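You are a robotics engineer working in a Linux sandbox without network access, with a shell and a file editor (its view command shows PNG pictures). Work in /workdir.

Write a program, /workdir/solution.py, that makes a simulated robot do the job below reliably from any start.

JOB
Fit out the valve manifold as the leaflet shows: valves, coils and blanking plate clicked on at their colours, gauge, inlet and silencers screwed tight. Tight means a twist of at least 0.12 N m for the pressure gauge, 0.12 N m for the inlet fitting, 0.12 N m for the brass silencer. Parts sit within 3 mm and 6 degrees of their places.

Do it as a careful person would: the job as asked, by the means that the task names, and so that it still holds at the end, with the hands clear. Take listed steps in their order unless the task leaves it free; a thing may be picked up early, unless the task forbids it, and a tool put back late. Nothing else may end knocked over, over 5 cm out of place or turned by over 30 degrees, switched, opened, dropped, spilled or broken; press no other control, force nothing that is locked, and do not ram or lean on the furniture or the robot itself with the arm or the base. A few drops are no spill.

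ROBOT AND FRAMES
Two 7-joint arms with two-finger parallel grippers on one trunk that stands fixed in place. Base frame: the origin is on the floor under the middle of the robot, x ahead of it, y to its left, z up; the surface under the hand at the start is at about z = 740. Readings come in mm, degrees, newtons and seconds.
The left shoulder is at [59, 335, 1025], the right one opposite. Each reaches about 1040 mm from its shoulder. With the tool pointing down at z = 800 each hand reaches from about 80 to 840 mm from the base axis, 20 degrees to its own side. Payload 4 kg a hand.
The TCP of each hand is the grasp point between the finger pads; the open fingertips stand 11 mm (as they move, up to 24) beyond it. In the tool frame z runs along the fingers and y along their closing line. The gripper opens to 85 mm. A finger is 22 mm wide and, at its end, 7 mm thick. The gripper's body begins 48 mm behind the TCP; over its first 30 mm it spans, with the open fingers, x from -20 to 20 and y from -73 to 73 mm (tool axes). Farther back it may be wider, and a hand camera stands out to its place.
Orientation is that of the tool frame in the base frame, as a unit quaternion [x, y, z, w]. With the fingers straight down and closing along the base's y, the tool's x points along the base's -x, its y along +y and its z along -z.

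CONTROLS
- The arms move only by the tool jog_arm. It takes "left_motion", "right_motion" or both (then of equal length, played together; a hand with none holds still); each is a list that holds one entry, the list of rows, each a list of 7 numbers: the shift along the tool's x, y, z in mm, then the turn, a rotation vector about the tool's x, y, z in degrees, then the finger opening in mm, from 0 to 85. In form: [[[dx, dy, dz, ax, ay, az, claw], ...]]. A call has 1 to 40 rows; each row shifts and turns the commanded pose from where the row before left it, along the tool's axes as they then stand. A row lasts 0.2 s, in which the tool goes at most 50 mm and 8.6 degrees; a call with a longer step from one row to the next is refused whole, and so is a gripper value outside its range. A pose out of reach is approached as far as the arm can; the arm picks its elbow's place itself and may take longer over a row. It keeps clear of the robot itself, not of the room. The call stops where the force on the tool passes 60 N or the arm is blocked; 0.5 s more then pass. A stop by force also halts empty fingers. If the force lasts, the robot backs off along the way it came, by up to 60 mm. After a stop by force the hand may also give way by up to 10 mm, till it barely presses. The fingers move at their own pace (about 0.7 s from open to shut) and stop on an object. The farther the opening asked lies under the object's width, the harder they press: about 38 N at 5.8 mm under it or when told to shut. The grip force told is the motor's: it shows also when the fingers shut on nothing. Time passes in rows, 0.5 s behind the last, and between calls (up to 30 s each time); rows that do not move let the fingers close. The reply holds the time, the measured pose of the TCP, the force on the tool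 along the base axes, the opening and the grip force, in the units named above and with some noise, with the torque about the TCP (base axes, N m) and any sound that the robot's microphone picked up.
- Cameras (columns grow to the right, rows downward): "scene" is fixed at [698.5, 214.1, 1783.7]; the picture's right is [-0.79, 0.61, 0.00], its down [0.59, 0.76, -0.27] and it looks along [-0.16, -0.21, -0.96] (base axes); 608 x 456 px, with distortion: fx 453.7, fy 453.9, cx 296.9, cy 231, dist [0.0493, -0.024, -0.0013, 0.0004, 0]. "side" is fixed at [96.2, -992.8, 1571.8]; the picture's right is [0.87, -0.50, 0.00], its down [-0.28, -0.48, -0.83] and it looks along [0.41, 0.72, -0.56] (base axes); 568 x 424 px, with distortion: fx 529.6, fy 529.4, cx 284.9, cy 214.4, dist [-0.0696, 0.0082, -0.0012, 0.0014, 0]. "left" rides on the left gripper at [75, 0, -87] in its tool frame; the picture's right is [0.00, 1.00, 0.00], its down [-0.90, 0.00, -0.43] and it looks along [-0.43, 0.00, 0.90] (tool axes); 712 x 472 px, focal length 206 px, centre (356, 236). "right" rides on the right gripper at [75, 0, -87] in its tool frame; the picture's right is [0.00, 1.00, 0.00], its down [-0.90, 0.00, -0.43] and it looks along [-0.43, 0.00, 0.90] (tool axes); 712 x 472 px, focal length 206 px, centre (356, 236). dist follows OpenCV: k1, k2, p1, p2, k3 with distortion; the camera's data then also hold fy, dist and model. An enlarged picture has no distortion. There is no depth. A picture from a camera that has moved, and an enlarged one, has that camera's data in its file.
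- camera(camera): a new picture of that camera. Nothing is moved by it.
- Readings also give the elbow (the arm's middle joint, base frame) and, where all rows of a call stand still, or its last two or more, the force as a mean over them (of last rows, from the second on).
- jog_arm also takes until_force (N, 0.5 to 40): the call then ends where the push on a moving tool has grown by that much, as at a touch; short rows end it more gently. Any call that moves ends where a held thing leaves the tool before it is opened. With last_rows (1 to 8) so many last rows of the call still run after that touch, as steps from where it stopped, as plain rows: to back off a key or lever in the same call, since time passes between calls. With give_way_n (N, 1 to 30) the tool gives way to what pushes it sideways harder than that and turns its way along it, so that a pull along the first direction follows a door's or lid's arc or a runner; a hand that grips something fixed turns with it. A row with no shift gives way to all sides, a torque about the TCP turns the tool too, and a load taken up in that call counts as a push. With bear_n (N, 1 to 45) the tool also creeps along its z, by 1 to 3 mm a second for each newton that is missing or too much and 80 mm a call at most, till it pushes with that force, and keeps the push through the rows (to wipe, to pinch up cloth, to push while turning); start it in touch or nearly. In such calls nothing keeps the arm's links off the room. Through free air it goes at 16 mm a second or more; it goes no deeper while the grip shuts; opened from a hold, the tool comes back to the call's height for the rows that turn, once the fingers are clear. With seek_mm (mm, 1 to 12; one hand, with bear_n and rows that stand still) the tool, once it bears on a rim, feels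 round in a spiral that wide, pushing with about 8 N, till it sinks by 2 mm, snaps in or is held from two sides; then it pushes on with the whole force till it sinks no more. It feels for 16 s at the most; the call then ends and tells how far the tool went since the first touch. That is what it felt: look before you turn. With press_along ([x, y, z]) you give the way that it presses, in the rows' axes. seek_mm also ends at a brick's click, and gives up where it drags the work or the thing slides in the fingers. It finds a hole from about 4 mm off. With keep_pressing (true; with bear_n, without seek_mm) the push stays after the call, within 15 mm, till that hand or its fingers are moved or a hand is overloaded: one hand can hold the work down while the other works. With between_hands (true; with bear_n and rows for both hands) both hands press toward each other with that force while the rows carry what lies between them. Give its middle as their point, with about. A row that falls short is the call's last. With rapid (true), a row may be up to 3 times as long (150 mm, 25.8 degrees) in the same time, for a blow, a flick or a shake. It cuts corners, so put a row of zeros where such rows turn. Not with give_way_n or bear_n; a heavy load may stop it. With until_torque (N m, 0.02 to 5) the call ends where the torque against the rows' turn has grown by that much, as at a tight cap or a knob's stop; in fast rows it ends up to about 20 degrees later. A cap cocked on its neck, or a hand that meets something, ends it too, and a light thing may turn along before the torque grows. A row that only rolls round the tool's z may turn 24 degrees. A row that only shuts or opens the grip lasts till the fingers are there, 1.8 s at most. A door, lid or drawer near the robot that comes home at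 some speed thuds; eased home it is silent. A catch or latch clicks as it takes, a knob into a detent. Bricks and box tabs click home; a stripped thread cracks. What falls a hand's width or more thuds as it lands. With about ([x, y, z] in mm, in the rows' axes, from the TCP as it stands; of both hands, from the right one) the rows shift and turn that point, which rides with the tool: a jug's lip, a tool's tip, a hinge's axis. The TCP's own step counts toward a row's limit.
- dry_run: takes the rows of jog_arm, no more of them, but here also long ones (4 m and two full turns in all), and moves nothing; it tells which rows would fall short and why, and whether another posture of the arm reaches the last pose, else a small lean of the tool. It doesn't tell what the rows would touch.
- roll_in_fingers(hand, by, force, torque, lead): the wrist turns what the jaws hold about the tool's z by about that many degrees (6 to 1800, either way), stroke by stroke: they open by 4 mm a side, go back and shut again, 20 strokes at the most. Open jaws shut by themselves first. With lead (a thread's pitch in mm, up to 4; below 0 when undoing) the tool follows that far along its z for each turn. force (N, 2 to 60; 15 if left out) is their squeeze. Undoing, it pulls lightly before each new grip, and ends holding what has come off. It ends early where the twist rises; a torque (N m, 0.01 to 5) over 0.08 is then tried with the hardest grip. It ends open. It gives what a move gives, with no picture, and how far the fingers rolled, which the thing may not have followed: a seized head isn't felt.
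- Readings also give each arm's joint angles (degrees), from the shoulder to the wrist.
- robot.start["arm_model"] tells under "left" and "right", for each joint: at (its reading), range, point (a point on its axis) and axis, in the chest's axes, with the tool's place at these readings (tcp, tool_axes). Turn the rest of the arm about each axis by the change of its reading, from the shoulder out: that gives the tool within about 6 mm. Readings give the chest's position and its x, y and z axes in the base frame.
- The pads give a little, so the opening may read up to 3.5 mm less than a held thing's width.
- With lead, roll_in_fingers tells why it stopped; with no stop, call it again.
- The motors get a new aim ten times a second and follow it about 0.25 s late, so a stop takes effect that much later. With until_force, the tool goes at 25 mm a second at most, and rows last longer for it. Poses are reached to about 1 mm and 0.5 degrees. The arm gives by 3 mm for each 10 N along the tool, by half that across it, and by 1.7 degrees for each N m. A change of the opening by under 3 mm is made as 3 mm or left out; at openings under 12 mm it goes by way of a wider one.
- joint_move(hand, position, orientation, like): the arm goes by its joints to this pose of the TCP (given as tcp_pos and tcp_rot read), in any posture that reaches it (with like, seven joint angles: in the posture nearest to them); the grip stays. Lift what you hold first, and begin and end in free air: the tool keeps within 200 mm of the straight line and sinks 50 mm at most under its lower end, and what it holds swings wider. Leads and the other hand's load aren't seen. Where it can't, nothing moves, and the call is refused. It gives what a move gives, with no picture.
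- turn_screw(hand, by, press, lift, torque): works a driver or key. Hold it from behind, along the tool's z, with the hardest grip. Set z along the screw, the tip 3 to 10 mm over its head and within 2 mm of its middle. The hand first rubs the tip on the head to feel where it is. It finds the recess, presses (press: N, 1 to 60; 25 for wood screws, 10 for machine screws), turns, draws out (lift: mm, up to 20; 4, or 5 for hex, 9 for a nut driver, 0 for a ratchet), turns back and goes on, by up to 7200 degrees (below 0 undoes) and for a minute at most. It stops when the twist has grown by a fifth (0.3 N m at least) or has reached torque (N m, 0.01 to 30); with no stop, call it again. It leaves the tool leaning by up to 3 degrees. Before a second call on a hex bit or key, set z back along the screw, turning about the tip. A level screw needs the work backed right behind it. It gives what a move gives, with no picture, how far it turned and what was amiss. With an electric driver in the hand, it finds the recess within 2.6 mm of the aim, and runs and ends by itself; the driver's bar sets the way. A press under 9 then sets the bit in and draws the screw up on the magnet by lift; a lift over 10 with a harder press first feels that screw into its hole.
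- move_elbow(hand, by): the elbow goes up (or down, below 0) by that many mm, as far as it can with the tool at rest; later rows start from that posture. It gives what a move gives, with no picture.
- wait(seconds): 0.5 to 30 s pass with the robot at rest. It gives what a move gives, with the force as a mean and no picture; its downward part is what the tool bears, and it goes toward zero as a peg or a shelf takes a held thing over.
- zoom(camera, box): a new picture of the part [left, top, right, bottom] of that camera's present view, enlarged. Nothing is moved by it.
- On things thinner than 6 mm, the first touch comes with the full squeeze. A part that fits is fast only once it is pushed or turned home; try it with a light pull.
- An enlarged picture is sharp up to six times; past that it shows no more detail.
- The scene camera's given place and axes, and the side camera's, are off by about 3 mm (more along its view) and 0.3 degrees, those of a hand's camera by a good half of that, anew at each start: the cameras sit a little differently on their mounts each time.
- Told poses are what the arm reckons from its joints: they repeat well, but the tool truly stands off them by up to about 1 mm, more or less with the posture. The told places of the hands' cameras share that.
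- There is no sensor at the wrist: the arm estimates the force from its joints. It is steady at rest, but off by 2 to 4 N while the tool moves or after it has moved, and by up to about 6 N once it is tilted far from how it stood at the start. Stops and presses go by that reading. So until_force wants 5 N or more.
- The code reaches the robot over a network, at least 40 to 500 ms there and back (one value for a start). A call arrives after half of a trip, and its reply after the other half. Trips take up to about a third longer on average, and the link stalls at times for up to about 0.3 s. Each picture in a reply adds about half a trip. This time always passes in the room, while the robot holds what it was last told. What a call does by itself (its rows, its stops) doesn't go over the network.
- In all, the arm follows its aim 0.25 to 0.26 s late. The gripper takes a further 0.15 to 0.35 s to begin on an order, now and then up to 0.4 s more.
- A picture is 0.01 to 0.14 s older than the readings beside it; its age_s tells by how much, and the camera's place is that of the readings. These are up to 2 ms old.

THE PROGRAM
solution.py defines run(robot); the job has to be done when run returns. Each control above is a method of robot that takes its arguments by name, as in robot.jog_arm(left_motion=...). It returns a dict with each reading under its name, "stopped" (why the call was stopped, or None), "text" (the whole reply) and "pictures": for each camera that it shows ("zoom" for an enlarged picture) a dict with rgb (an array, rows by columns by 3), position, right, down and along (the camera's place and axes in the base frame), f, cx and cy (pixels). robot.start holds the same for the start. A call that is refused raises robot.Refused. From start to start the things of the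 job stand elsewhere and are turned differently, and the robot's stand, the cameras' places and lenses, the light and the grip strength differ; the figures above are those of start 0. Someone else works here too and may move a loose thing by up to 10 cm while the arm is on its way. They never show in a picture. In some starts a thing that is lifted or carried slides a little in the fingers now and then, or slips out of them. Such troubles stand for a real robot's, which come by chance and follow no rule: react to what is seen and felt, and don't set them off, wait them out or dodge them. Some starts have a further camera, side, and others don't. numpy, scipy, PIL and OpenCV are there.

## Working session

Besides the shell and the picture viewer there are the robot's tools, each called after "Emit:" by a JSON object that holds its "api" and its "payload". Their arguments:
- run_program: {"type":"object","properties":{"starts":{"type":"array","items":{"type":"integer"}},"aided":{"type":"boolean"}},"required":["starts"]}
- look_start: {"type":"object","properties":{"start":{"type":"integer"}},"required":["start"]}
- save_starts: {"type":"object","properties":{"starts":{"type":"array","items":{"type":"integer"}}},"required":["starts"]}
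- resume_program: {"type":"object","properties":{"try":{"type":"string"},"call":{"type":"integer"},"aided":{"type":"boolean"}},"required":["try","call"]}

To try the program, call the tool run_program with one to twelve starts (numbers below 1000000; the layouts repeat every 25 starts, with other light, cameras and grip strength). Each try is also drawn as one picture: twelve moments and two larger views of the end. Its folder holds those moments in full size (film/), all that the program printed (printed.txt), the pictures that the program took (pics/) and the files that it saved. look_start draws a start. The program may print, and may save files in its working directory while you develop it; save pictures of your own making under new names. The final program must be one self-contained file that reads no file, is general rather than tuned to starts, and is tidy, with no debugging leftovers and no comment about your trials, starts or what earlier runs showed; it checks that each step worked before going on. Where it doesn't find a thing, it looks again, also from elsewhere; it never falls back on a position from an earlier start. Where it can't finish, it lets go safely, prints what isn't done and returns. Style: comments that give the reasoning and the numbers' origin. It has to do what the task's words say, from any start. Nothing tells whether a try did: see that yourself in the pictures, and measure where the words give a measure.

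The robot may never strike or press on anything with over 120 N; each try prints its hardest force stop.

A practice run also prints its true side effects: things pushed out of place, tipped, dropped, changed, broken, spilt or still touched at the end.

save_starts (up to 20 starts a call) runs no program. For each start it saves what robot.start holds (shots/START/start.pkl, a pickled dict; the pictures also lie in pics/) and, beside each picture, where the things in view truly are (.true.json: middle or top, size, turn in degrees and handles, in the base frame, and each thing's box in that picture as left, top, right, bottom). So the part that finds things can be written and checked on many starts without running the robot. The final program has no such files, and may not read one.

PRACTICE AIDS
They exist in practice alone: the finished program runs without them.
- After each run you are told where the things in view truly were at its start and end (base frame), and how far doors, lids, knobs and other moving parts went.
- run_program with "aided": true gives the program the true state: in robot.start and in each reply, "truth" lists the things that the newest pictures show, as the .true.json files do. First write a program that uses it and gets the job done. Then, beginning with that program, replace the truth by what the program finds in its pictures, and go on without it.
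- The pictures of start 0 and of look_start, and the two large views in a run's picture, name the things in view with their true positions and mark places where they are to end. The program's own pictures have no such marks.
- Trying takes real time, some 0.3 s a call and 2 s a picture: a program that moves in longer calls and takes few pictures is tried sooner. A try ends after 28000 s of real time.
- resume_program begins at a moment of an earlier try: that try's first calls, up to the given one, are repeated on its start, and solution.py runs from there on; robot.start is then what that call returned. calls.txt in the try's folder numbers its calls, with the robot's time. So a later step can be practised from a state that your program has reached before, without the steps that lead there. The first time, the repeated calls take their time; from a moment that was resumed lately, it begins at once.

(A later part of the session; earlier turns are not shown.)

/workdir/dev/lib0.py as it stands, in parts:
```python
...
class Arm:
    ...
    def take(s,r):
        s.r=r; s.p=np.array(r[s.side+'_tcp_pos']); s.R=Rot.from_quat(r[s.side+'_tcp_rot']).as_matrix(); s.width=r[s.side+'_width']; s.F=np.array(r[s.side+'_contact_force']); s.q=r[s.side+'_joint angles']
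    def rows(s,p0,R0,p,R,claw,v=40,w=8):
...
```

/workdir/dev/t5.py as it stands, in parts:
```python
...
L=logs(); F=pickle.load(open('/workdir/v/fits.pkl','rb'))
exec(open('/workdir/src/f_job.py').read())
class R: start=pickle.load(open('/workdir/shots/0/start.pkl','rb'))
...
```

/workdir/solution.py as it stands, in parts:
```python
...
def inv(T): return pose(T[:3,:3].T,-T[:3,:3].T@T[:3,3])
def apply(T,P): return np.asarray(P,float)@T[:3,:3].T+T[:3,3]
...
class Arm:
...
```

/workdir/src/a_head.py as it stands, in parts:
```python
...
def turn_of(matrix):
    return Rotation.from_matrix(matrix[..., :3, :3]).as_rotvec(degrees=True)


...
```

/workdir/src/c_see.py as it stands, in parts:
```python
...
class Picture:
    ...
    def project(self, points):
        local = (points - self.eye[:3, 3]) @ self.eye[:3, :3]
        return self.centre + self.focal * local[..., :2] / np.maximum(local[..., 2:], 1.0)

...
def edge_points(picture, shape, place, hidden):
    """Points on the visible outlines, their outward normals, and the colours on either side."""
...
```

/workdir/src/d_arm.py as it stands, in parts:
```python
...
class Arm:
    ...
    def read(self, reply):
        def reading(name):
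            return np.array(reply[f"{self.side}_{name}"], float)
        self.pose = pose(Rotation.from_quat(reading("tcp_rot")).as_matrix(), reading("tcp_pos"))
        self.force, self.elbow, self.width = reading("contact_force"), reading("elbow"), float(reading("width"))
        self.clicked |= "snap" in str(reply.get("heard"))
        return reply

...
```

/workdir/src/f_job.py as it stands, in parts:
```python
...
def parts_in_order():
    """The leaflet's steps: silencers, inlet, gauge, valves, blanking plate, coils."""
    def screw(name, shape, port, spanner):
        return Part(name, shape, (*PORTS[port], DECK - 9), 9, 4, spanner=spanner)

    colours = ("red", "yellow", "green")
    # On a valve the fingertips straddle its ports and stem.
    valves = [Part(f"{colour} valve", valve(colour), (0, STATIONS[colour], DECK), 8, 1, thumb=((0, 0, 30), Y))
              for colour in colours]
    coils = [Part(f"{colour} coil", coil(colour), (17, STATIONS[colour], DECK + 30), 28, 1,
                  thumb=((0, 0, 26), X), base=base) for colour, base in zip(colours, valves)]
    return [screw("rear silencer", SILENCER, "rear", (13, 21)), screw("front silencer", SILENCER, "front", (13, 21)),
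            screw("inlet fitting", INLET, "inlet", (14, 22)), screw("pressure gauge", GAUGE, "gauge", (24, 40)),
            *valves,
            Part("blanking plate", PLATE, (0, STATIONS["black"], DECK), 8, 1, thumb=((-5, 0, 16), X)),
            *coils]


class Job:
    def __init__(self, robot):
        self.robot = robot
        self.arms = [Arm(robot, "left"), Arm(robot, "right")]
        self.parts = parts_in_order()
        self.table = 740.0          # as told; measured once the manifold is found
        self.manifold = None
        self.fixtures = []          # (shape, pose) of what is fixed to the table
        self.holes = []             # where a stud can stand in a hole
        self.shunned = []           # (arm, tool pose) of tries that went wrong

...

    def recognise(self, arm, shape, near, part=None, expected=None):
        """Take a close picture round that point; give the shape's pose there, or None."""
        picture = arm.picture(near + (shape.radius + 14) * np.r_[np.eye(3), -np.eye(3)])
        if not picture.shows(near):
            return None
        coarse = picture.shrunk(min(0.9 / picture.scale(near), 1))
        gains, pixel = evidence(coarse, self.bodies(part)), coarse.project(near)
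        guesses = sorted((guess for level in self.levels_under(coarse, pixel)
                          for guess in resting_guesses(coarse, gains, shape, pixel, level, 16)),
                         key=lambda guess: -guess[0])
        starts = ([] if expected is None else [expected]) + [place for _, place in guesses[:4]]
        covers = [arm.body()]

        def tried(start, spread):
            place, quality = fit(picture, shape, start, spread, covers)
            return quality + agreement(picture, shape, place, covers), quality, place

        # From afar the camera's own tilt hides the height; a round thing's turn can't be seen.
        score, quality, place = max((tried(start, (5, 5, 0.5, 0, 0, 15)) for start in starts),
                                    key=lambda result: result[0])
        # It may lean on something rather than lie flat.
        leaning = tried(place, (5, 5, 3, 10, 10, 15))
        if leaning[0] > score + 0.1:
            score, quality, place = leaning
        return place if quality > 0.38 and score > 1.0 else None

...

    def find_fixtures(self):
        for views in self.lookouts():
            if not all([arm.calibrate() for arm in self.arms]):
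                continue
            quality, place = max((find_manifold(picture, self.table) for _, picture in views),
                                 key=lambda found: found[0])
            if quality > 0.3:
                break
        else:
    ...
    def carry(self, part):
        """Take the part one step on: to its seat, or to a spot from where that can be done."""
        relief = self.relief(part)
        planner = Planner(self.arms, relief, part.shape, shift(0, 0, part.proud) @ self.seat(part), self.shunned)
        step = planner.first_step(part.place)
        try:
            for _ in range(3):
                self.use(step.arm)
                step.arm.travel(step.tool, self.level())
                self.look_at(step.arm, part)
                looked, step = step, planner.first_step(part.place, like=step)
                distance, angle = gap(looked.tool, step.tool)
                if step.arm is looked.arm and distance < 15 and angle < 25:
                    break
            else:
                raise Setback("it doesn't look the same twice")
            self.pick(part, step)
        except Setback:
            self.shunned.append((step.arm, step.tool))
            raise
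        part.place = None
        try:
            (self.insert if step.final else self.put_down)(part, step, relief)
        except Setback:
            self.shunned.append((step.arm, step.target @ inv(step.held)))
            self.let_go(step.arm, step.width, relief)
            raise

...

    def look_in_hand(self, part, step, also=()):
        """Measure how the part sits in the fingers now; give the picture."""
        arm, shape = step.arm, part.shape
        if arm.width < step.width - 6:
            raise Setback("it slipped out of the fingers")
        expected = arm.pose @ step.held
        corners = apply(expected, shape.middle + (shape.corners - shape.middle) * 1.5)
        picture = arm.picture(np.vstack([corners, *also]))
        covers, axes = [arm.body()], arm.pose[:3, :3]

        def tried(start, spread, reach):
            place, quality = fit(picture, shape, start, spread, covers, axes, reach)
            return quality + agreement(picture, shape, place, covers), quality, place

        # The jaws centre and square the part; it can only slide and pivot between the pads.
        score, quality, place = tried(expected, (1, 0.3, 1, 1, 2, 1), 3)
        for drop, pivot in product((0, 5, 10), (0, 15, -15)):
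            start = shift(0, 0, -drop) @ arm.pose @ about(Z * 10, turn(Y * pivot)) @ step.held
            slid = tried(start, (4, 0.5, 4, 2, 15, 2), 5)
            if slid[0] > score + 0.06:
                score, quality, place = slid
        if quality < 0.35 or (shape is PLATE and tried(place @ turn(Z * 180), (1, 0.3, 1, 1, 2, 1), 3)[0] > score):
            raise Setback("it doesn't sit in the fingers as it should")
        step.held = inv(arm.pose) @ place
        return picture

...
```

View /workdir/start0/pics/000_scene.png

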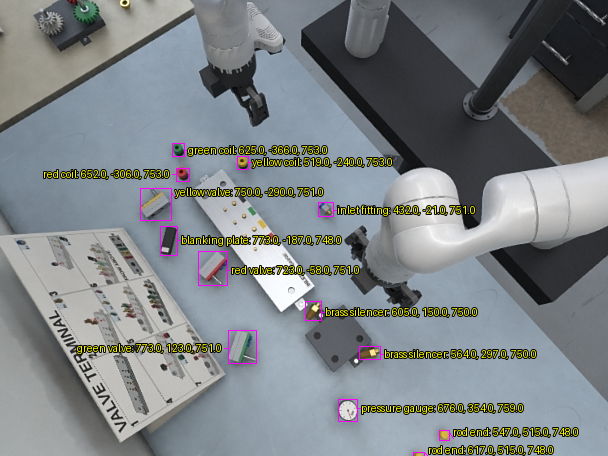

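```bash
cd /workdir; cat > dev/debug.py <<'EOF'


# ===== development add-on (not part of the final program)
import time as _time, traceback as _tb, pickle as _pk
np.set_printoptions(precision=1, suppress=True, linewidth=220)
_D = dict(t=0.0, n=0, truth=[], calls=0, depth=0, pics=[], last=None)
_LOG = open('log.txt', 'w')
def _log(*a):
    _LOG.write('%6.1f #%-4d' % (_D['t'], _D['calls']) + '  ' * _D['depth'] + ' '.join(str(x) for x in a) + '\n'); _LOG.flush()
_print = print
def print(*a):
    _log('>>', *a)
    if 'done' not in a[0] or 'Not' in a[0]: _print('%.0f' % _D['t'], *a)
def _P(T):
    return '%s z%s x%s' % (T[:3, 3], (T[:3, 2] * 100).round().astype(int), (T[:3, 0] * 100).round().astype(int))
class _Proxy:
    def __init__(s, r): s._r = r; s.start = r.start; s.Refused = r.Refused; _D['t'] = r.start['t']
    def __getattr__(s, name):
        f = getattr(s._r, name)
        def g(**k):
            rep = f(**k); _D['calls'] += 1
            _D['t'] = rep.get('t', _D['t'])
            if rep.get('truth') is not None: _D['truth'] = rep['truth']
            if name == 'dry_run':
                short = [v for kk, v in rep.items() if 'short' in kk]
                if 'row' in str(short): _log('dry', str(rep['text'])[:300].replace('\n', ' | '))
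            elif name == 'zoom': pass
            else:
                side = k.get('hand') or ('left' if 'left_motion' in k else 'right')
                if name == 'wait': side = 'left'
                rows = k.get(side + '_motion', [[]])[0]
                _log('.', name[:4], side[0], len(rows), {a: b for a, b in k.items() if 'motion' not in a and a != 'hand'} or '', np.array(rep[side + '_tcp_pos']), 'F', np.array(rep[side + '_contact_force']), 'w', rep[side + '_width'],
                     *(['STOP', rep['stopped']] if rep.get('stopped') else []), *(['HEARD', rep['heard']] if rep.get('heard') else []),
                     *(['rolled', rep.get('fingers rolled'), rep.get('strokes')] if name.startswith('roll') else []),
                     *(['J', np.array(rep[side + '_joint angles']).round().astype(int)] if len(rows) > 4 else []))
            return rep
        return g
def _overlay(pic, bodies, name):
    im = pic.rgb.copy()
    for sh, pl in bodies:
        if pl is None: continue
        try: P, N, i, o = edge_points(pic, sh, pl, np.zeros(pic.rgb.shape[:2], np.uint8))
        except Exception: continue
        for p in pic.project(P): cv2.circle(im, tuple(np.rint(p * 8).astype(int).tolist()), 7, (255, 0, 255), -1, cv2.LINE_AA, 3)
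    fn = 'o%03d_%s.jpg' % (_D['n'], name.replace(' ', '_')); _D['n'] += 1
    cv2.imwrite(fn, im[..., ::-1]); return fn
def _err(shape, name, place):
    if place is None: return 'NONE'
    m = apply(place, shape.middle); tr = _D['truth']
    if isinstance(tr, dict): tr = tr.get('things', [])
    c = [t for t in tr if t['name'].split()[-1] == name.split()[-1] and ('silencer' in name or t['name'] == name)]
    if not c: return ''
    t = min(c, key=lambda t: norm(np.array(t['centre']) - m))
    return 'ERR %s truth tilt %s yaw %s' % (m - t['centre'], t.get('tilt'), t.get('yaw'))
_pic = Arm.picture
def _picture(self, *a, **k):
    p = _pic(self, *a, **k); _D['last'] = p
    _D['pics'].append(dict(n=_D['n'], call=_D['calls'], side=self.side, eye=p.eye, focal=p.focal, centre=p.centre, tint=p.tint, tool=self.pose, width=self.width, truth=_D['truth'],
                           png=cv2.imencode('.png', p.rgb)[1]))
    return p
Arm.picture = _picture
def _wrap(cls, name, after=None):
    f = getattr(cls, name, None)
    if f is None: return
    def g(self, *a, **k):
        _log(name, *[x.name if isinstance(x, Part) else x.side if isinstance(x, Arm) else '' for x in a]); _D['depth'] += 1
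        try:
            r = f(self, *a, **k)
            if after: after(self, r, *a, **k)
            return r
        except Setback as e:
            if name in ('look_in_hand',) and _D['last'] is not None: _log(_overlay(_D['last'], [(a[0].shape, a[1].arm.pose @ a[1].held)], 'FAIL_' + name))
            raise
        finally: _D['depth'] -= 1
    setattr(cls, name, g)
def _a_rec(self, r, arm, shape, near, part=None, expected=None, **k):
    nm = part.name if part else 'holder'
    _log('->', 'near', near, _P(r) if r is not None else None, _err(shape, nm, r), _overlay(_D['last'], [(shape, r)], nm))
def _a_hand(self, r, part, step, *a, **k):
    pl = step.arm.pose @ step.held
    _log('->', _P(pl), 'held', _P(step.held), _err(part.shape, part.name, pl), _overlay(_D['last'], [(part.shape, pl), (MANIFOLD, self.manifold)], 'hand_' + part.name))
def _a_step(self, s, *a, **k):
    _log('->', s.arm.side, 'w', s.width, s.slack, 'final' if s.final else 'stage', 'tool', _P(s.tool), 'to', _P(s.target @ inv(s.held)))
def _a_fix(self, r, *a, **k):
    _log('-> manifold', _P(self.manifold), turn_of(self.manifold), [(_P(p)) for _, p in self.fixtures[1:]], [a.lens_error for a in self.arms],
         [apply(p, s.corners)[:, 0].min() for s, p in self.keep_out])
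_wrap(Job, 'recognise', _a_rec); _wrap(Job, 'look_in_hand', _a_hand); _wrap(Planner, 'first_step', _a_step); _wrap(Job, 'find_fixtures', _a_fix)
for _n in 'survey carry pick put_down insert let_go fasten screw click mount release check shove'.split(): _wrap(Job, _n)
for _n in 'travel press feel_down'.split(): _wrap(Arm, _n)
_fit = fit
def fit(picture, shape, place, *a, **k):
    r = _fit(picture, shape, place, *a, **k)
    if shape is MANIFOLD or (shape.height == 58 and a and a[0][5] < 0.5): _log('fit base q%.2f' % r[1], (r[0] - place)[:3, 3])
    return r
_run = run
def run(robot):
    t0 = _time.process_time()
    try: _run(_Proxy(robot))
    except Exception: _log(_tb.format_exc()); _print(_tb.format_exc()[-1200:])
    _print('t %.0f calls %d pics %d cpu %.0f' % (_D['t'], _D['calls'], len(_D['pics']), _time.process_time() - t0))
    _pk.dump(_D['pics'], open('pics.pkl', 'wb'))
EOF
cat > dev/build.sh <<'EOF'
#!/bin/bash
cd /workdir; cat src/[a-f]_*.py > solution.py; [ "$1" = debug ] && cat dev/debug.py >> solution.py; python -m py_compile solution.py && rm -rf __pycache__ && wc -l solution.py
EOF
chmod +x dev/build.sh; cp solution.py dev/collect_old.py
python - <<'EOF'
import re
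s=open('/workdir/src/f_job.py').read()
s=s.replace("""        self.holes = []             # where a stud can stand in a hole
""","""        self.keep_out = []          # likewise, for the leaflet
        self.holes = []             # where a stud can stand in a hole
""")
open('/workdir/src/f_job.py','w').write(s)
EOF
dev/build.sh debug; grep -n "fall short" -r runs/0*/printed.txt | head -5; ls runs/012_start1
```

```text
1415 solution.py
runs/005_start0/printed.txt:70:{'stopped': None, 'text': 'right hand would fall short: row 2 (row 2: joint 4 at its end (1 is at the shoulder); short by 25.0 mm and 0.0 degrees; no clear posture reaches the last pose from here; it does with the tool turned by [12.0, -9.0, 0.0] degrees about the base axes)', 'right hand would fall short': 'row 2 (row 2: joint 4 at its end (1 is at the shoulder); short by 25.0 mm and 0.0 degrees; no clear posture reaches the last pose from here; it does with the tool turned by [12.0, -9.0, 0.0] degrees about the base axes)', 'pictures': {}}
calls.txt
film
film.png
log.pkl
pics
printed.txt
solution.py
```

Emit:
{"api": "run_program", "payload": {"starts": [1], "aided": true}}

```text
start 1: the program ran to its end; ended at 4 s after 5 calls; force stops 0; side effects: none; picture: runs/013_start1/film.png
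truly, at the start (base frame, mm): inlet fitting middle [460.0, 64.0, 751.0], turned -169.0 degrees; pressure gauge middle [576.0, 392.0, 759.0], turned -46.0 degrees; brass silencer middle [386.0, 270.0, 750.0], turned -101.0 degrees; brass silencer middle [462.0, 227.0, 750.0], turned -93.0 degrees; red valve middle [688.0, 29.0, 751.0], turned 95.0 degrees; yellow valve middle [708.0, -96.0, 769.0], turned -94.0 degrees; green valve middle [671.0, 143.0, 751.0], turned 87.0 degrees; blanking plate middle [687.0, -46.0, 748.0], turned -74.0 degrees; red coil middle [639.0, -226.0, 753.0], turned -40.0 degrees; yellow coil middle [569.0, -261.0, 753.0], turned 60.0 degrees; green coil middle [509.0, -309.0, 753.0], turned 48.0 degrees
truly, at the end (base frame, mm): inlet fitting middle [460.0, 64.0, 751.0], turned -169.0 degrees; pressure gauge middle [576.0, 392.0, 759.0], turned -46.0 degrees; brass silencer middle [386.0, 270.0, 750.0], turned -101.0 degrees; brass silencer middle [462.0, 227.0, 750.0], turned -93.0 degrees; red valve middle [688.0, 29.0, 751.0], turned 95.0 degrees; yellow valve middle [708.0, -96.0, 769.0], turned -94.0 degrees; green valve middle [671.0, 143.0, 751.0], turned 87.0 degrees; blanking plate middle [687.0, -46.0, 748.0], turned -74.0 degrees; red coil middle [639.0, -226.0, 753.0], turned -40.0 degrees; yellow coil middle [569.0, -261.0, 753.0], turned 60.0 degrees; green coil middle [509.0, -309.0, 753.0], turned 48.0 degrees
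, in run
    try: _run(_Proxy(robot))
         ~~~~^^^^^^^^^^^^^^^
  File "solution.py", line 1312, in run
    job.run()
    ~~~~~~~^^
  File "solution.py", line 1302, in run
    self.find_fixtures()
    ~~~~~~~~~~~~~~~~~~^^
  File "solution.py", line 1382, in g
    r = f(self, *a, **k)
  File "solution.py", line 983, in find_fixtures
    for views in self.lookouts():
                 ~~~~~~~~~~~~~^^
  File "solution.py", line 979, in lookouts
    views.append((arm, arm.picture(box=WIDE)))
                       ~~~~~~~~~~~^^^^^^^^^^
  File "solution.py", line 1371, in _picture
    p = _pic(self, *a, **k); _D['last'] = p
  File "solution.py", line 646, in picture
    shot = self.read(self.robot.zoom(camera=self.side, box=list(box)))["pictures"]["zoom"]
           ~~~~~~~~~^^^^^^^^^^^^^^^^^^^^^^^^^^^^^^^^^^^^^^^^^^^^^^^^^^
  File "solution.py", line 500, in read
    self.pose = pose(Rotation.from_quat(reading("tcp_rot")).as_matrix(), reading("tcp_pos"))
                                        ~~~~~~~^^^^^^^^^^^
  File "solution.py", line 499, in reading
    return np.array(reply[f"{self.side}_{name}"], float)
                    ~~~~~^^^^^^^^^^^^^^^^^^^^^^^
KeyError: 'left_tcp_rot'

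t 4 calls 5 pics 0 cpu 0
```

```bash
cd /workdir; sed -i 's/shot = self.read(self.robot.zoom(camera=self.side, box=list(box)))\["pictures"\]\["zoom"\]/shot = self.robot.zoom(camera=self.side, box=list(box))["pictures"]["zoom"]/' src/d_arm.py; cat runs/013_start1/log.txt | head -20; dev/build.sh debug
```

```text
   0.0 #0   find_fixtures
   0.0 #0     travel  
   1.9 #2       . jog_ l 6  [ 589.7  259.9 1119.5] F [-0.2  0.  -1.7] w 85.3 J [ -3  34 -24  48  14 100 161]
   1.9 #2     travel  
   3.7 #4       . jog_ r 6  [ 589.5 -259.3 1119.9] F [ 0.7 -1.5 -0.1] w 85.3 J [-16  44 -70  48  44 108 145]
   3.7 #5   Traceback (most recent call last):
  File "solution.py", line 1412, in run
    try: _run(_Proxy(robot))
         ~~~~^^^^^^^^^^^^^^^
  File "solution.py", line 1312, in run
    job.run()
    ~~~~~~~^^
  File "solution.py", line 1302, in run
    self.find_fixtures()
    ~~~~~~~~~~~~~~~~~~^^
  File "solution.py", line 1382, in g
    r = f(self, *a, **k)
  File "solution.py", line 983, in find_fixtures
    for views in self.lookouts():
                 ~~~~~~~~~~~~~^^
1415 solution.py
```

Emit:
{"api": "run_program", "payload": {"starts": [1], "aided": true}}

```text
start 1: the program ran to its end; ended at 1330 s after 790 calls; force stops 0; side effects: none; picture: runs/014_start1/film.png
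truly, at the start (base frame, mm): inlet fitting middle [460.0, 64.0, 751.0], turned -169.0 degrees; pressure gauge middle [576.0, 392.0, 759.0], turned -46.0 degrees; brass silencer middle [386.0, 270.0, 750.0], turned -101.0 degrees; brass silencer middle [462.0, 227.0, 750.0], turned -93.0 degrees; red valve middle [688.0, 29.0, 751.0], turned 95.0 degrees; yellow valve middle [708.0, -96.0, 769.0], turned -94.0 degrees; green valve middle [671.0, 143.0, 751.0], turned 87.0 degrees; blanking plate middle [687.0, -46.0, 748.0], turned -74.0 degrees; red coil middle [639.0, -226.0, 753.0], turned -40.0 degrees; yellow coil middle [569.0, -261.0, 753.0], turned 60.0 degrees; green coil middle [509.0, -309.0, 753.0], turned 48.0 degrees
truly, at the end (base frame, mm): inlet fitting middle [567.0, 135.0, 776.0], turned 60.0 degrees; pressure gauge middle [567.0, 75.0, 779.0], turned 61.0 degrees; brass silencer middle [541.0, -168.0, 781.0], turned -165.0 degrees; brass silencer middle [593.0, -168.0, 785.0], turned 62.0 degrees; red valve middle [567.0, 10.0, 797.0], turned -90.0 degrees; yellow valve middle [567.0, -30.0, 797.0], turned -89.0 degrees; green valve middle [567.0, -70.0, 797.0], turned -90.0 degrees; blanking plate middle [567.0, -110.0, 776.0], turned -90.0 degrees; red coil middle [584.0, 10.0, 811.0], turned 37.0 degrees; yellow coil middle [584.0, -30.0, 811.0], turned 120.0 degrees; green coil middle [584.0, -70.0, 811.0], turned -39.0 degrees; rod end middle [497.0, 565.0, 748.0], turned -90.0 degrees; rod end middle [567.0, 565.0, 748.0], turned -90.0 degrees; blue cap middle [497.0, 640.0, 745.0], turned -90.0 degrees; blue cap middle [577.0, 640.0, 745.0], turned -90.0 degrees; rod end middle [637.0, 565.0, 748.0], turned -90.0 degrees
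140 rear silencer: it doesn't go in
273 rear silencer: the right arm can't reach the pose
273 rear silencer: the right arm can't reach the pose
273 rear silencer: the right arm can't reach the pose
273 rear silencer: the right arm can't reach the pose
273 rear silencer: the right arm can't reach the pose
273 rear silencer: the right arm can't reach the pose
273 rear silencer: the right arm can't reach the pose
273 rear silencer: the right arm can't reach the pose
273 rear silencer: the right arm can't reach the pose
1330 Not done: rear silencer
t 1330 calls 790 pics 104 cpu 140
```

```bash
cd /workdir; sed -n 1,200p runs/014_start1/log.txt | cut -c1-230
```

```text
   0.0 #0   find_fixtures
   0.0 #0     travel  
   1.9 #2       . jog_ l 6  [ 589.3  260.4 1119.8] F [-1.   0.6 -2.2] w 85.3 J [ -3  34 -24  49  14 100 161]
   1.9 #2     travel  
   3.7 #4       . jog_ r 6  [ 589.8 -260.2 1119.5] F [ 1.2 -0.8  0.1] w 85.3 J [-16  44 -70  48  44 108 145]
   3.7 #8     fit base q0.82 [-0.3  1.9  6.2]
   3.7 #8     fit base q0.82 [-0.  0.  0.]
   3.7 #8     fit base q0.72 [-0.   0.4  1.3]
   3.7 #8     fit base q0.72 [-0. -0.  0.]
   3.7 #8     fit base q0.13 [ 1.   2.8 -5.2]
   3.7 #8     fit base q0.13 [-0.3  0.4  0.4]
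   3.7 #8     recognise left   
   3.7 #9       -> near [546.5 277.4 754.5] [547.3 279.8 740. ] z[  0   0 100] x[-100    0    0]  o000_holder.jpg
   3.7 #9     travel  
  10.2 #11      . jog_ r 10  [ 399.8 -480.2 1066.1] F [ 0.3 -1.3  0.6] w 85.3 J [-79  30 -86  92  30  86 136]
  10.2 #11    travel  
  12.8 #13      . jog_ l 10  [536.6  48.1 906. ] F [1.2 1.1 0.1] w 85.3 J [ 15  43 -29  74  21  68 153]
  12.8 #14    fit base q0.69 [ 1.2  0.9 -5.5]
  12.8 #14    travel  
  16.7 #16      . jog_ l 14  [ 399.7  480.  1067.6] F [-0.5  0.8 -2.9] w 85.3 J [-35   9 -13  93   2  78 167]
  16.7 #16    travel  
  19.9 #18      . jog_ r 12  [536.1 -90.5 906.5] F [-1.2  1.   1.1] w 85.3 J [ -5  54 -67  79  50  78 132]
  19.9 #19    fit base q0.77 [ 1.1  1.  -5.9]
  19.9 #19    -> manifold [567.5 -20.5 740.6] z[  0   0 100] x[100   0   0] [ 0.  -0.  -0.1] ['[547.3 279.8 740.6] z[  0   0 100] x[-100    0    0]'] [array([-1.2,  1.7,  4.6]), array([-2.8, -0.6,  0.8])] [np.float64(772.673412314
  19.9 #19  mount rear silencer
  19.9 #19    survey rear silencer
  19.9 #19      travel  
  22.9 #21        . jog_ l 10  [ 590.   259.2 1119.2] F [-1.1 -0.4 -2.5] w 85.3 J [ -3  34 -24  48  13 100 161]
  24.1 #22        . jog_ l 3  [ 590.6  260.6 1120.9] F [-0.3  0.  -1.6] w 85.3
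  24.1 #22      travel  
  26.7 #24        . jog_ r 10  [ 591.  -260.9 1121.5] F [ 1.9  0.9 -0.7] w 85.3 J [-15  44 -68  47  42 108 146]
  26.7 #26      recognise right   red valve
  26.7 #27        -> near [837.   55.8 751.6] None NONE o001_red_valve.jpg
  26.7 #27      recognise right   red valve
  26.7 #28        -> near [815.6   6.7 751.6] None NONE o002_red_valve.jpg
  26.7 #28      recognise left   red valve
  26.7 #29        -> near [821.2  26.2 751.6] None NONE o003_red_valve.jpg
  26.7 #29      recognise right   yellow valve
  26.7 #30        -> near [835.1  55.5 751.6] None NONE o004_yellow_valve.jpg
  26.7 #30      recognise left   yellow valve
  26.7 #31        -> near [707.8 -97.  769.6] [708.8 -96.7 740.3] z[  0   0 100] x[100  -8   0] ERR [ 0.8 -0.7  0.3] truth tilt 0 yaw -94.0 o005_yellow_valve.jpg
  26.7 #31      recognise left   green valve
  26.7 #32        -> near [671.8 142.8 751.6] [675.9 114.2 751.3] z[-16  99   0] x[99 16  0] ERR [ 0.3 -0.2  0.3] truth tilt 90 yaw 87.0 o006_green_valve.jpg
  26.7 #32      recognise left   rear silencer
  26.7 #33        -> near [386.5 269.  750.9] [390.2 290.5 753.8] z[-19 -97 -14] x[ 98 -19   0] ERR [ 0.1 -0.4  0.8] truth tilt 98 yaw -101.0 o007_rear_silencer.jpg
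  26.7 #33      recognise left   front silencer
  26.7 #34        -> near [463.1 226.1 750.9] [463.6 247.8 753.8] z[ -5 -99 -14] x[100  -5   0] ERR [ 0.6 -0.4  0.8] truth tilt 98 yaw -93.0 o008_front_silencer.jpg
  26.7 #34      recognise right   red coil
  26.7 #35        -> near [ 638.7 -226.6  753.6] [ 638.6 -226.2  740.6] z[  0   0 100] x[100   2   0] ERR [-0.4 -0.2  0.6] truth tilt 0 yaw -40.0 o009_red_coil.jpg
  26.7 #35      recognise right   yellow coil
  26.7 #36        -> near [ 568.7 -261.3  753.6] [ 568.9 -261.8  740.6] z[  0   0 100] x[100   1   0] ERR [-0.1 -0.8  0.6] truth tilt 0 yaw 60.0 o010_yellow_coil.jpg
  26.7 #36      recognise right   green coil
  26.7 #37        -> near [ 509.  -309.6  753.6] [ 509.2 -309.4  740.6] z[  0   0 100] x[100   2   0] ERR [ 0.2 -0.4  0.6] truth tilt 0 yaw 48.0 o011_green_coil.jpg
  26.7 #37      recognise left   blanking plate
  26.7 #38        -> near [687.8 -46.  748.6] [688.3 -47.1 740.4] z[  0   0 100] x[96 27  0] ERR [ 1.3 -1.1  0.4] truth tilt 0 yaw -74.0 o012_blanking_plate.jpg
  26.7 #38      recognise right   pressure gauge
  26.7 #39        -> near [814.6  87.3 756.5] None NONE o013_pressure_gauge.jpg
  26.7 #39      recognise right   pressure gauge
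  26.7 #40        -> near [799.7 146.5 756.5] None NONE o014_pressure_gauge.jpg
  26.7 #40      recognise left   pressure gauge
  26.7 #41        -> near [818.3  51.1 756.5] None NONE o015_pressure_gauge.jpg
  26.7 #41      recognise right   inlet fitting
  26.7 #42        -> near [460.8  63.8 751.6] [477.3  66.5 751.5] z[-98 -18   0] x[ 18 -98   0] ERR [ 1.1 -0.6  0.5] truth tilt 90 yaw -169.0 o016_inlet_fitting.jpg
  26.7 #42    carry rear silencer
  26.7 #42      first_step 
  26.7 #42        -> left w 24.2 16 final tool [384.  259.2 767.3] z[ 14  70 -70] x[-13 -69 -71] to [ 576.  -173.1  793.3] z[ 77  20 -61] x[59 16 79]
  26.7 #42      travel  
  68.0 #44        . jog_ r 10  [ 398.6 -479.3 1060.9] F [ 0.7 -0.4  0. ] w 85.3 J [-78  27 -82  93  27  84 139]
  68.0 #44      travel  
  68.0 #45        dry left hand would fall short: row 4, 5, 6, 7, 8, 9, 10, 11, 12 (row 4: joint 6, 7 at its end (1 is at the shoulder); short by 20.0 mm and 15.0 degrees; another posture of the arm reaches the last pose)
  68.0 #46        dry left hand would fall short: row 4, 5, 6, 7, 8, 9, 10, 11, 12 (row 4: joint 6, 7 at its end (1 is at the shoulder); short by 20.0 mm and 15.0 degrees; another posture of the arm reaches the last pose)
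  68.0 #47        dry left hand would fall short: row 4, 5, 6, 7, 8, 9, 10, 11 (row 4: joint 6, 7 at its end (1 is at the shoulder); short by 19.0 mm and 15.0 degrees; another posture of the arm reaches the last pose)
  72.4 #49        . jog_ l 18  [384.  258.9 838.8] F [-1.3  0.8 -2.4] w 85.3 J [ 63  43  25 116  28  52  38]
  73.6 #50        . jog_ l 3  [384.1 259.  838.8] F [-0.9  0.6 -3.4] w 85.3
  74.7 #51        . jog_ l 3  [384.1 258.9 838.7] F [-1.6  0.7 -1.6] w 85.3
  75.9 #52        . jog_ l 3  [384.  258.9 838.8] F [-1.8  1.6 -2. ] w 85.3
  76.6 #53      . jog_ l 1  [384.  259.  838.8] F [-1.5  1.8 -1.8] w 85.3
  76.6 #53      recognise left   rear silencer 
  76.6 #54        -> near [386.1 269.6 750.8] [389.2 291.5 753.4] z[-18 -97 -14] x[ 98 -18   0] ERR [-0.7  0.6  0.5] truth tilt 98 yaw -101.0 o017_rear_silencer.jpg
  76.6 #54      first_step 
  76.6 #54        -> left w 24.2 16 final tool [383.3 260.2 767. ] z[ 13  70 -70] x[-13 -69 -71] to [ 576.  -173.1  793.3] z[ 77  20 -61] x[59 16 79]
  76.6 #54      pick rear silencer 
  76.6 #54        travel  
  79.1 #56          . jog_ l 3  [383.5 260.8 838.9] F [-2.6  0.4 -1.7] w 40.8
  79.1 #56        feel_down 
  82.9 #57          . jog_ l 16 {'until_force': 8} [383.5 260.  767.9] F [ 0.9  1.2 -1.5] w 40.8 J [ 62  53  24 116  27  44  34]
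  84.0 #58        . jog_ l 3  [383.1 260.  767.1] F [-0.3  0.1 -1.4] w 40.8
  85.2 #59        . jog_ l 3  [383.3 259.9 767.2] F [-1.5  0.6 -1.8] w 40.8
  86.5 #60        . jog_ l 1  [383.2 259.8 767.4] F [-1.6  0.  -2.6] w 24.1
  86.5 #60      insert rear silencer  
  86.5 #60        travel   
  86.5 #61          dry left hand would fall short: row 10, 11, 12, 13 (row 10: joint 7 at its end (1 is at the shoulder); short by 42.0 mm and 20.0 degrees; another posture of the arm reaches the last pose)
  86.5 #62          dry left hand would fall short: row 9, 10, 11, 12, 13 (row 9: joint 7 at its end (1 is at the shoulder); short by 18.0 mm and 10.0 degrees; another posture of the arm reaches the last pose)
  86.5 #63          dry left hand would fall short: row 9, 10, 11, 12, 13 (row 9: joint 7 at its end (1 is at the shoulder); short by 7.0 mm and 4.0 degrees; another posture of the arm reaches the last pose)
  92.3 #65          . jog_ l 25  [ 575.6 -172.7  842.9] F [-2.4  0.4 -3. ] w 24.1 J [ 88  76  63  64 -11  46 -75]
  92.3 #65        feel_down 
  94.1 #66          . jog_ l 6 {'until_force': 8} [ 576.5 -172.4  820.1] F [-1.6  1.  -2. ] w 24.1 J [ 88  78  63  64 -12  44 -76]
  94.1 #66        look_in_hand rear silencer  
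  94.1 #67          -> [ 597.7 -166.6  791.6] z[-10  -4  99] x[ 25 -97  -1] held [-9.2 -0.2 34.8] z[ 72   1 -69] x[ -1 100   1] ERR [1.6 0.6 1. ] truth tilt 0 yaw -165.0 o018_hand_rear_silencer.jpg
  94.1 #67        fit base q0.74 [-0.1 -0.2  0.3]
  96.0 #68        . jog_ l 4  [ 574.8 -173.5  802.3] F [-0.9 -0.1 -1.4] w 24.1
  97.2 #69        . jog_ l 3  [ 574.7 -173.4  802.2] F [-1.  -0.1 -1.4] w 24.1
  97.2 #69        press  
  98.1 #70          . jog_ l 2  [ 575.4 -173.6  798.8] F [-2.  -0.1  1.6] w 24.1
  99.1 #71          . jog_ l 2  [ 575.3 -173.5  798.7] F [-2.2  0.5  6.1] w 24.1
 100.0 #72          . jog_ l 2  [ 575.8 -173.2  798.3] F [-0.6 -0.3 11.3] w 24.1
 101.0 #73          . jog_ l 2  [ 576.  -173.   797.9] F [ 0.4 -0.4 12.3] w 24.1
 101.9 #74          . jog_ l 2  [ 576.3 -173.   798.2] F [-1.3  0.6 -0.7] w 24.1
 103.3 #75        . jog_ l 4  [ 576.6 -173.5  822.8] F [-0.2 -0.5 -4.1] w 24.1
 103.3 #75        feel_down 
 104.2 #76          . jog_ l 2 {'until_force': 8} [ 574.4 -172.6  821.7] F [ 0.4  0.9 -3.2] w 24.1
 104.2 #76        look_in_hand rear silencer  
 104.2 #77          -> [ 592.8 -168.1  791.6] z[  3   1 100] x[ 25 -97   0] held [-8.8 -0.1 34.5] z[ 74   1 -67] x[ -1 100   1] ERR [2.5 0.1 1. ] truth tilt 10 yaw -165.0 o019_hand_rear_silencer.jpg
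 104.2 #77        fit base q0.79 [-0.3 -0.2  0.4]
 106.2 #78        . jog_ l 4  [ 574.1 -173.7  801. ] F [-1.6  2.1 -2.5] w 24.1
 107.4 #79        . jog_ l 3  [ 574.  -173.6  800.9] F [-0.7  0.5 -1.9] w 24.1
 108.6 #80        . jog_ l 3  [ 573.5 -172.9  801.1] F [-0.4 -0.3 -2. ] w 24.1
 108.6 #80        press  
 109.5 #81          . jog_ l 2  [ 574.2 -173.4  798. ] F [0.3 1.2 1.7] w 24.1
 110.5 #82          . jog_ l 2  [ 574.2 -173.4  797.9] F [0.3 0.9 6.6] w 24.1
 111.4 #83          . jog_ l 2  [ 574.1 -173.3  797.7] F [ 1.4  1.2 10.9] w 24.1
 112.4 #84          . jog_ l 2  [ 575.  -173.   797.4] F [ 2.   1.7 13.9] w 24.1
 113.3 #85          . jog_ l 2  [ 575.5 -172.9  797.7] F [-0.9  1.   0.2] w 24.1
 114.7 #86        . jog_ l 4  [ 575.3 -173.6  822.7] F [ 0.6  1.1 -3.1] w 24.1
 114.7 #86        feel_down 
 115.6 #87          . jog_ l 2 {'until_force': 8} [ 574.6 -173.7  820.1] F [-0.5  0.1 -3.4] w 24.1
 115.6 #87        look_in_hand rear silencer  
 115.6 #88          -> [ 594.1 -169.1  790.7] z[  2   1 100] x[ 26 -97   1] held [-8.4  0.1 34.6] z[ 76   1 -65] x[ -1 100   1] ERR [2.6 0.2 1.2] truth tilt 12 yaw -165.0 o020_hand_rear_silencer.jpg
 115.6 #88        fit base q0.79 [-0.2 -0.4  0.1]
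 117.4 #89        . jog_ l 4  [ 572.8 -173.5  799.9] F [ 0.5  0.5 -4.3] w 24.1
 118.6 #90        . jog_ l 3  [ 572.8 -173.6  800.1] F [ 0.6  0.8 -4.2] w 24.1
 119.7 #91        . jog_ l 3  [ 573.3 -174.   800.1] F [ 0.   0.3 -2.7] w 24.1
 119.7 #91        press  
 120.7 #92          . jog_ l 2  [ 574.1 -174.3  797.7] F [0.1 0.4 0.4] w 24.1
 121.6 #93          . jog_ l 2  [ 574.1 -174.   797.5] F [-0.3  1.1  7.5] w 24.1
 122.6 #94          . jog_ l 2  [ 574.1 -174.   797.4] F [ 0.2  1.5 11. ] w 24.1
 123.5 #95          . jog_ l 2  [ 574.4 -173.8  797.7] F [-0.8  0.4  0.2] w 24.1
 124.9 #96        . jog_ l 4  [ 574.5 -173.8  821.7] F [-0.3  0.9 -3.3] w 24.1
 124.9 #96      let_go left  
 126.3 #97        . jog_ l 4  [ 574.6 -173.9  858.8] F [ 0.2 -0.6 -3.5] w 24.1
 126.3 #97        travel  
 130.1 #99          . jog_ l 10  [ 429.5 -200.2  857.8] F [-2.9  0.8 -3.4] w 24.1 J [ 96  63  42  70  15  54 -98]
 130.1 #99        feel_down 
 134.7 #100         . jog_ l 22 {'until_force': 8} [ 430.1 -199.6  770.7] F [-0.4 -0.2  0.5] w 24.1 STOP stopped in row 20 (left hand): the force on the tool changed by as much as was asked; the commanded pose now lies on the row'
 135.9 #101         . jog_ l 5 {'until_force': 8} [ 429.9 -199.6  770.6] F [-0.1  0.4  0. ] w 24.1 STOP stopped in row 3 (left hand): the force on the tool changed by as much as was asked; the commanded pose now lies on the row's 
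 136.9 #102       . jog_ l 2  [ 429.7 -199.7  772. ] F [ 0.3  0.  -1. ] w 24.1
 138.2 #103       . jog_ l 1  [ 429.8 -199.7  772.3] F [-0.1  0.2 -0.9] w 40.5
 139.8 #104       . jog_ l 5  [ 429.3 -199.3  817.4] F [-0.7  0.2 -2.6] w 40.5 J [  96   67   42   71   14   51 -101]
 139.8 #104   >> rear silencer: it doesn't go in
 139.8 #104   survey rear silencer
 139.8 #104     travel  
 146.0 #106       . jog_ l 28  [ 588.   260.3 1120.1] F [ 0.1 -0.5 -2.2] w 85.3 J [  32   37   59   52  -32  104 -172]
 147.2 #107       . jog_ l 3  [ 590.2  259.8 1120.2] F [-0.9  0.7 -2.4] w 85.3
 147.2 #107     travel  
 149.8 #109       . jog_ r 10  [ 590.3 -258.9 1119.8] F [-0.5 -1.5  1. ] w 85.3 J [-15  44 -67  47  42 107 146]
 149.8 #111     recognise right   red valve
 149.8 #112       -> near [836.8  54.9 751.6] None NONE o021_red_valve.jpg
 149.8 #112     recognise left   red valve
 149.8 #113       -> near [821.   26.1 751.6] None NONE o022_red_valve.jpg
 149.8 #113     recognise left   red valve
 149.8 #114       -> near [687.9  27.5 751.6] [697.2   0.2 751.5] z[-30  95   0] x[95 30  0] ERR [ 0.4 -1.1  0.5] truth tilt 90 yaw 95.0 o023_red_valve.jpg
 149.8 #114     recognise right   yellow valve
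 149.8 #115       -> near [833.2  55.7 751.6] None NONE o024_yellow_valve.jpg
 149.8 #115     recognise left   yellow valve
 149.8 #116       -> near [708.4 -97.2 769.6] [708.7 -96.6 740.4] z[  0   0 100] x[100  -8   0] ERR [ 0.7 -0.6  0.4] truth tilt 0 yaw -94.0 o025_yellow_valve.jpg
 149.8 #116     recognise left   green valve
 149.8 #117       -> near [671.4 143.1 751.6] [675.9 114.1 751.3] z[-16  99   0] x[99 16  0] ERR [ 0.3 -0.3  0.3] truth tilt 90 yaw 87.0 o026_green_valve.jpg
 149.8 #117     recognise left   rear silencer
 149.8 #118       -> near [462.3 225.3 750.9] [463.6 247.7 753.8] z[ -5 -99 -14] x[100  -5   0] ERR [ 0.6 -0.6  0.8] truth tilt 98 yaw -93.0 o027_rear_silencer.jpg
 149.8 #118     recognise right   front silencer
 149.8 #119       -> near [ 442.7 -196.7  762.1] [ 443.5 -196.6  740.6] z[  0   0 100] x[67 74  0] ERR [ 0.5 -0.6  1.1] truth tilt 0 yaw -162.0 o028_front_silencer.jpg
 149.8 #119     recognise right   red coil
 149.8 #120       -> near [ 638.4 -226.1  753.6] [ 638.5 -226.2  740.6] z[  0   0 100] x[100   1   0] ERR [-0.5 -0.2  0.6] truth tilt 0 yaw -40.0 o029_red_coil.jpg
 149.8 #120     recognise right   yellow coil
 149.8 #121       -> near [ 568.3 -261.8  753.6] [ 568.9 -261.7  740.6] z[  0   0 100] x[100   3   0] ERR [-0.1 -0.7  0.6] truth tilt 0 yaw 60.0 o030_yellow_coil.jpg
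 149.8 #121     recognise right   green coil
 149.8 #122       -> near [ 508.5 -309.8  753.6] [ 509.1 -309.4  740.6] z[  0   0 100] x[100   1   0] ERR [ 0.1 -0.4  0.6] truth tilt 0 yaw 48.0 o031_green_coil.jpg
 149.8 #122     recognise left   blanking plate
 149.8 #123       -> near [686.8 -46.2 748.6] [688.3 -47.1 740.3] z[  0   0 100] x[96 27  0] ERR [ 1.3 -1.1  0.3] truth tilt 0 yaw -74.0 o032_blanking_plate.jpg
 149.8 #123     recognise right   pressure gauge
 149.8 #124       -> near [814.3  83.2 756.5] None NONE o033_pressure_gauge.jpg
 149.8 #124     recognise right   pressure gauge
 149.8 #125       -> near [812.3 104.8 756.5] None NONE o034_pressure_gauge.jpg
 149.8 #125     recognise left   pressure gauge
 149.8 #126       -> near [817.9  50.9 756.5] None NONE o035_pressure_gauge.jpg
 149.8 #126     recognise right   inlet fitting
 149.8 #127       -> near [460.5  64.  751.6] [477.3  66.5 751.5] z[-98 -18   0] x[ 18 -98   0] ERR [ 1.  -0.5  0.5] truth tilt 90 yaw -169.0 o036_inlet_fitting.jpg
 149.8 #127   carry rear silencer
 149.8 #127     first_step 
 149.8 #127       -> left w 24.2 8 final tool [462.  213.9 765.1] z[  4  80 -60] x[ 3 60 80] to [ 577.3 -168.5  795.5] z[ 71   0 -71] x[-71   0 -71]
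 149.8 #127     travel  
 184.5 #129       . jog_ r 10  [ 399.8 -480.8 1060.7] F [ 1.9 -0.4  0.6] w 85.3 J [-78  28 -82  92  27  84 140]
 184.5 #129     travel  
 188.5 #131       . jog_ l 17  [462.1 213.3 838.4] F [-0.4 -0.9 -1.2] w 85.3 J [  68   62   45   89    7   70 -123]
 189.3 #132     . jog_ l 1  [462.1 213.3 838.6] F [-0.4 -1.1 -1.4] w 85.3
 189.3 #132     recognise left   rear silencer 
 189.3 #133       -> near [462.6 226.4 750.8] [463.2 247.9 753.6] z[ -4 -99 -14] x[100  -4   0] ERR [ 0.3 -0.4  0.6] truth tilt 98 yaw -93.0 o037_rear_silencer.jpg
 189.3 #133     first_step 
 189.3 #133       -> right w 16.6 16 stage tool [461.6 211.3 769.5] z[  1  14 -99] x[ 4 99 14] to [410.  174.7 769.8] z[  0  14 -99] x[ 0 99 14]
 189.3 #133     travel  
```

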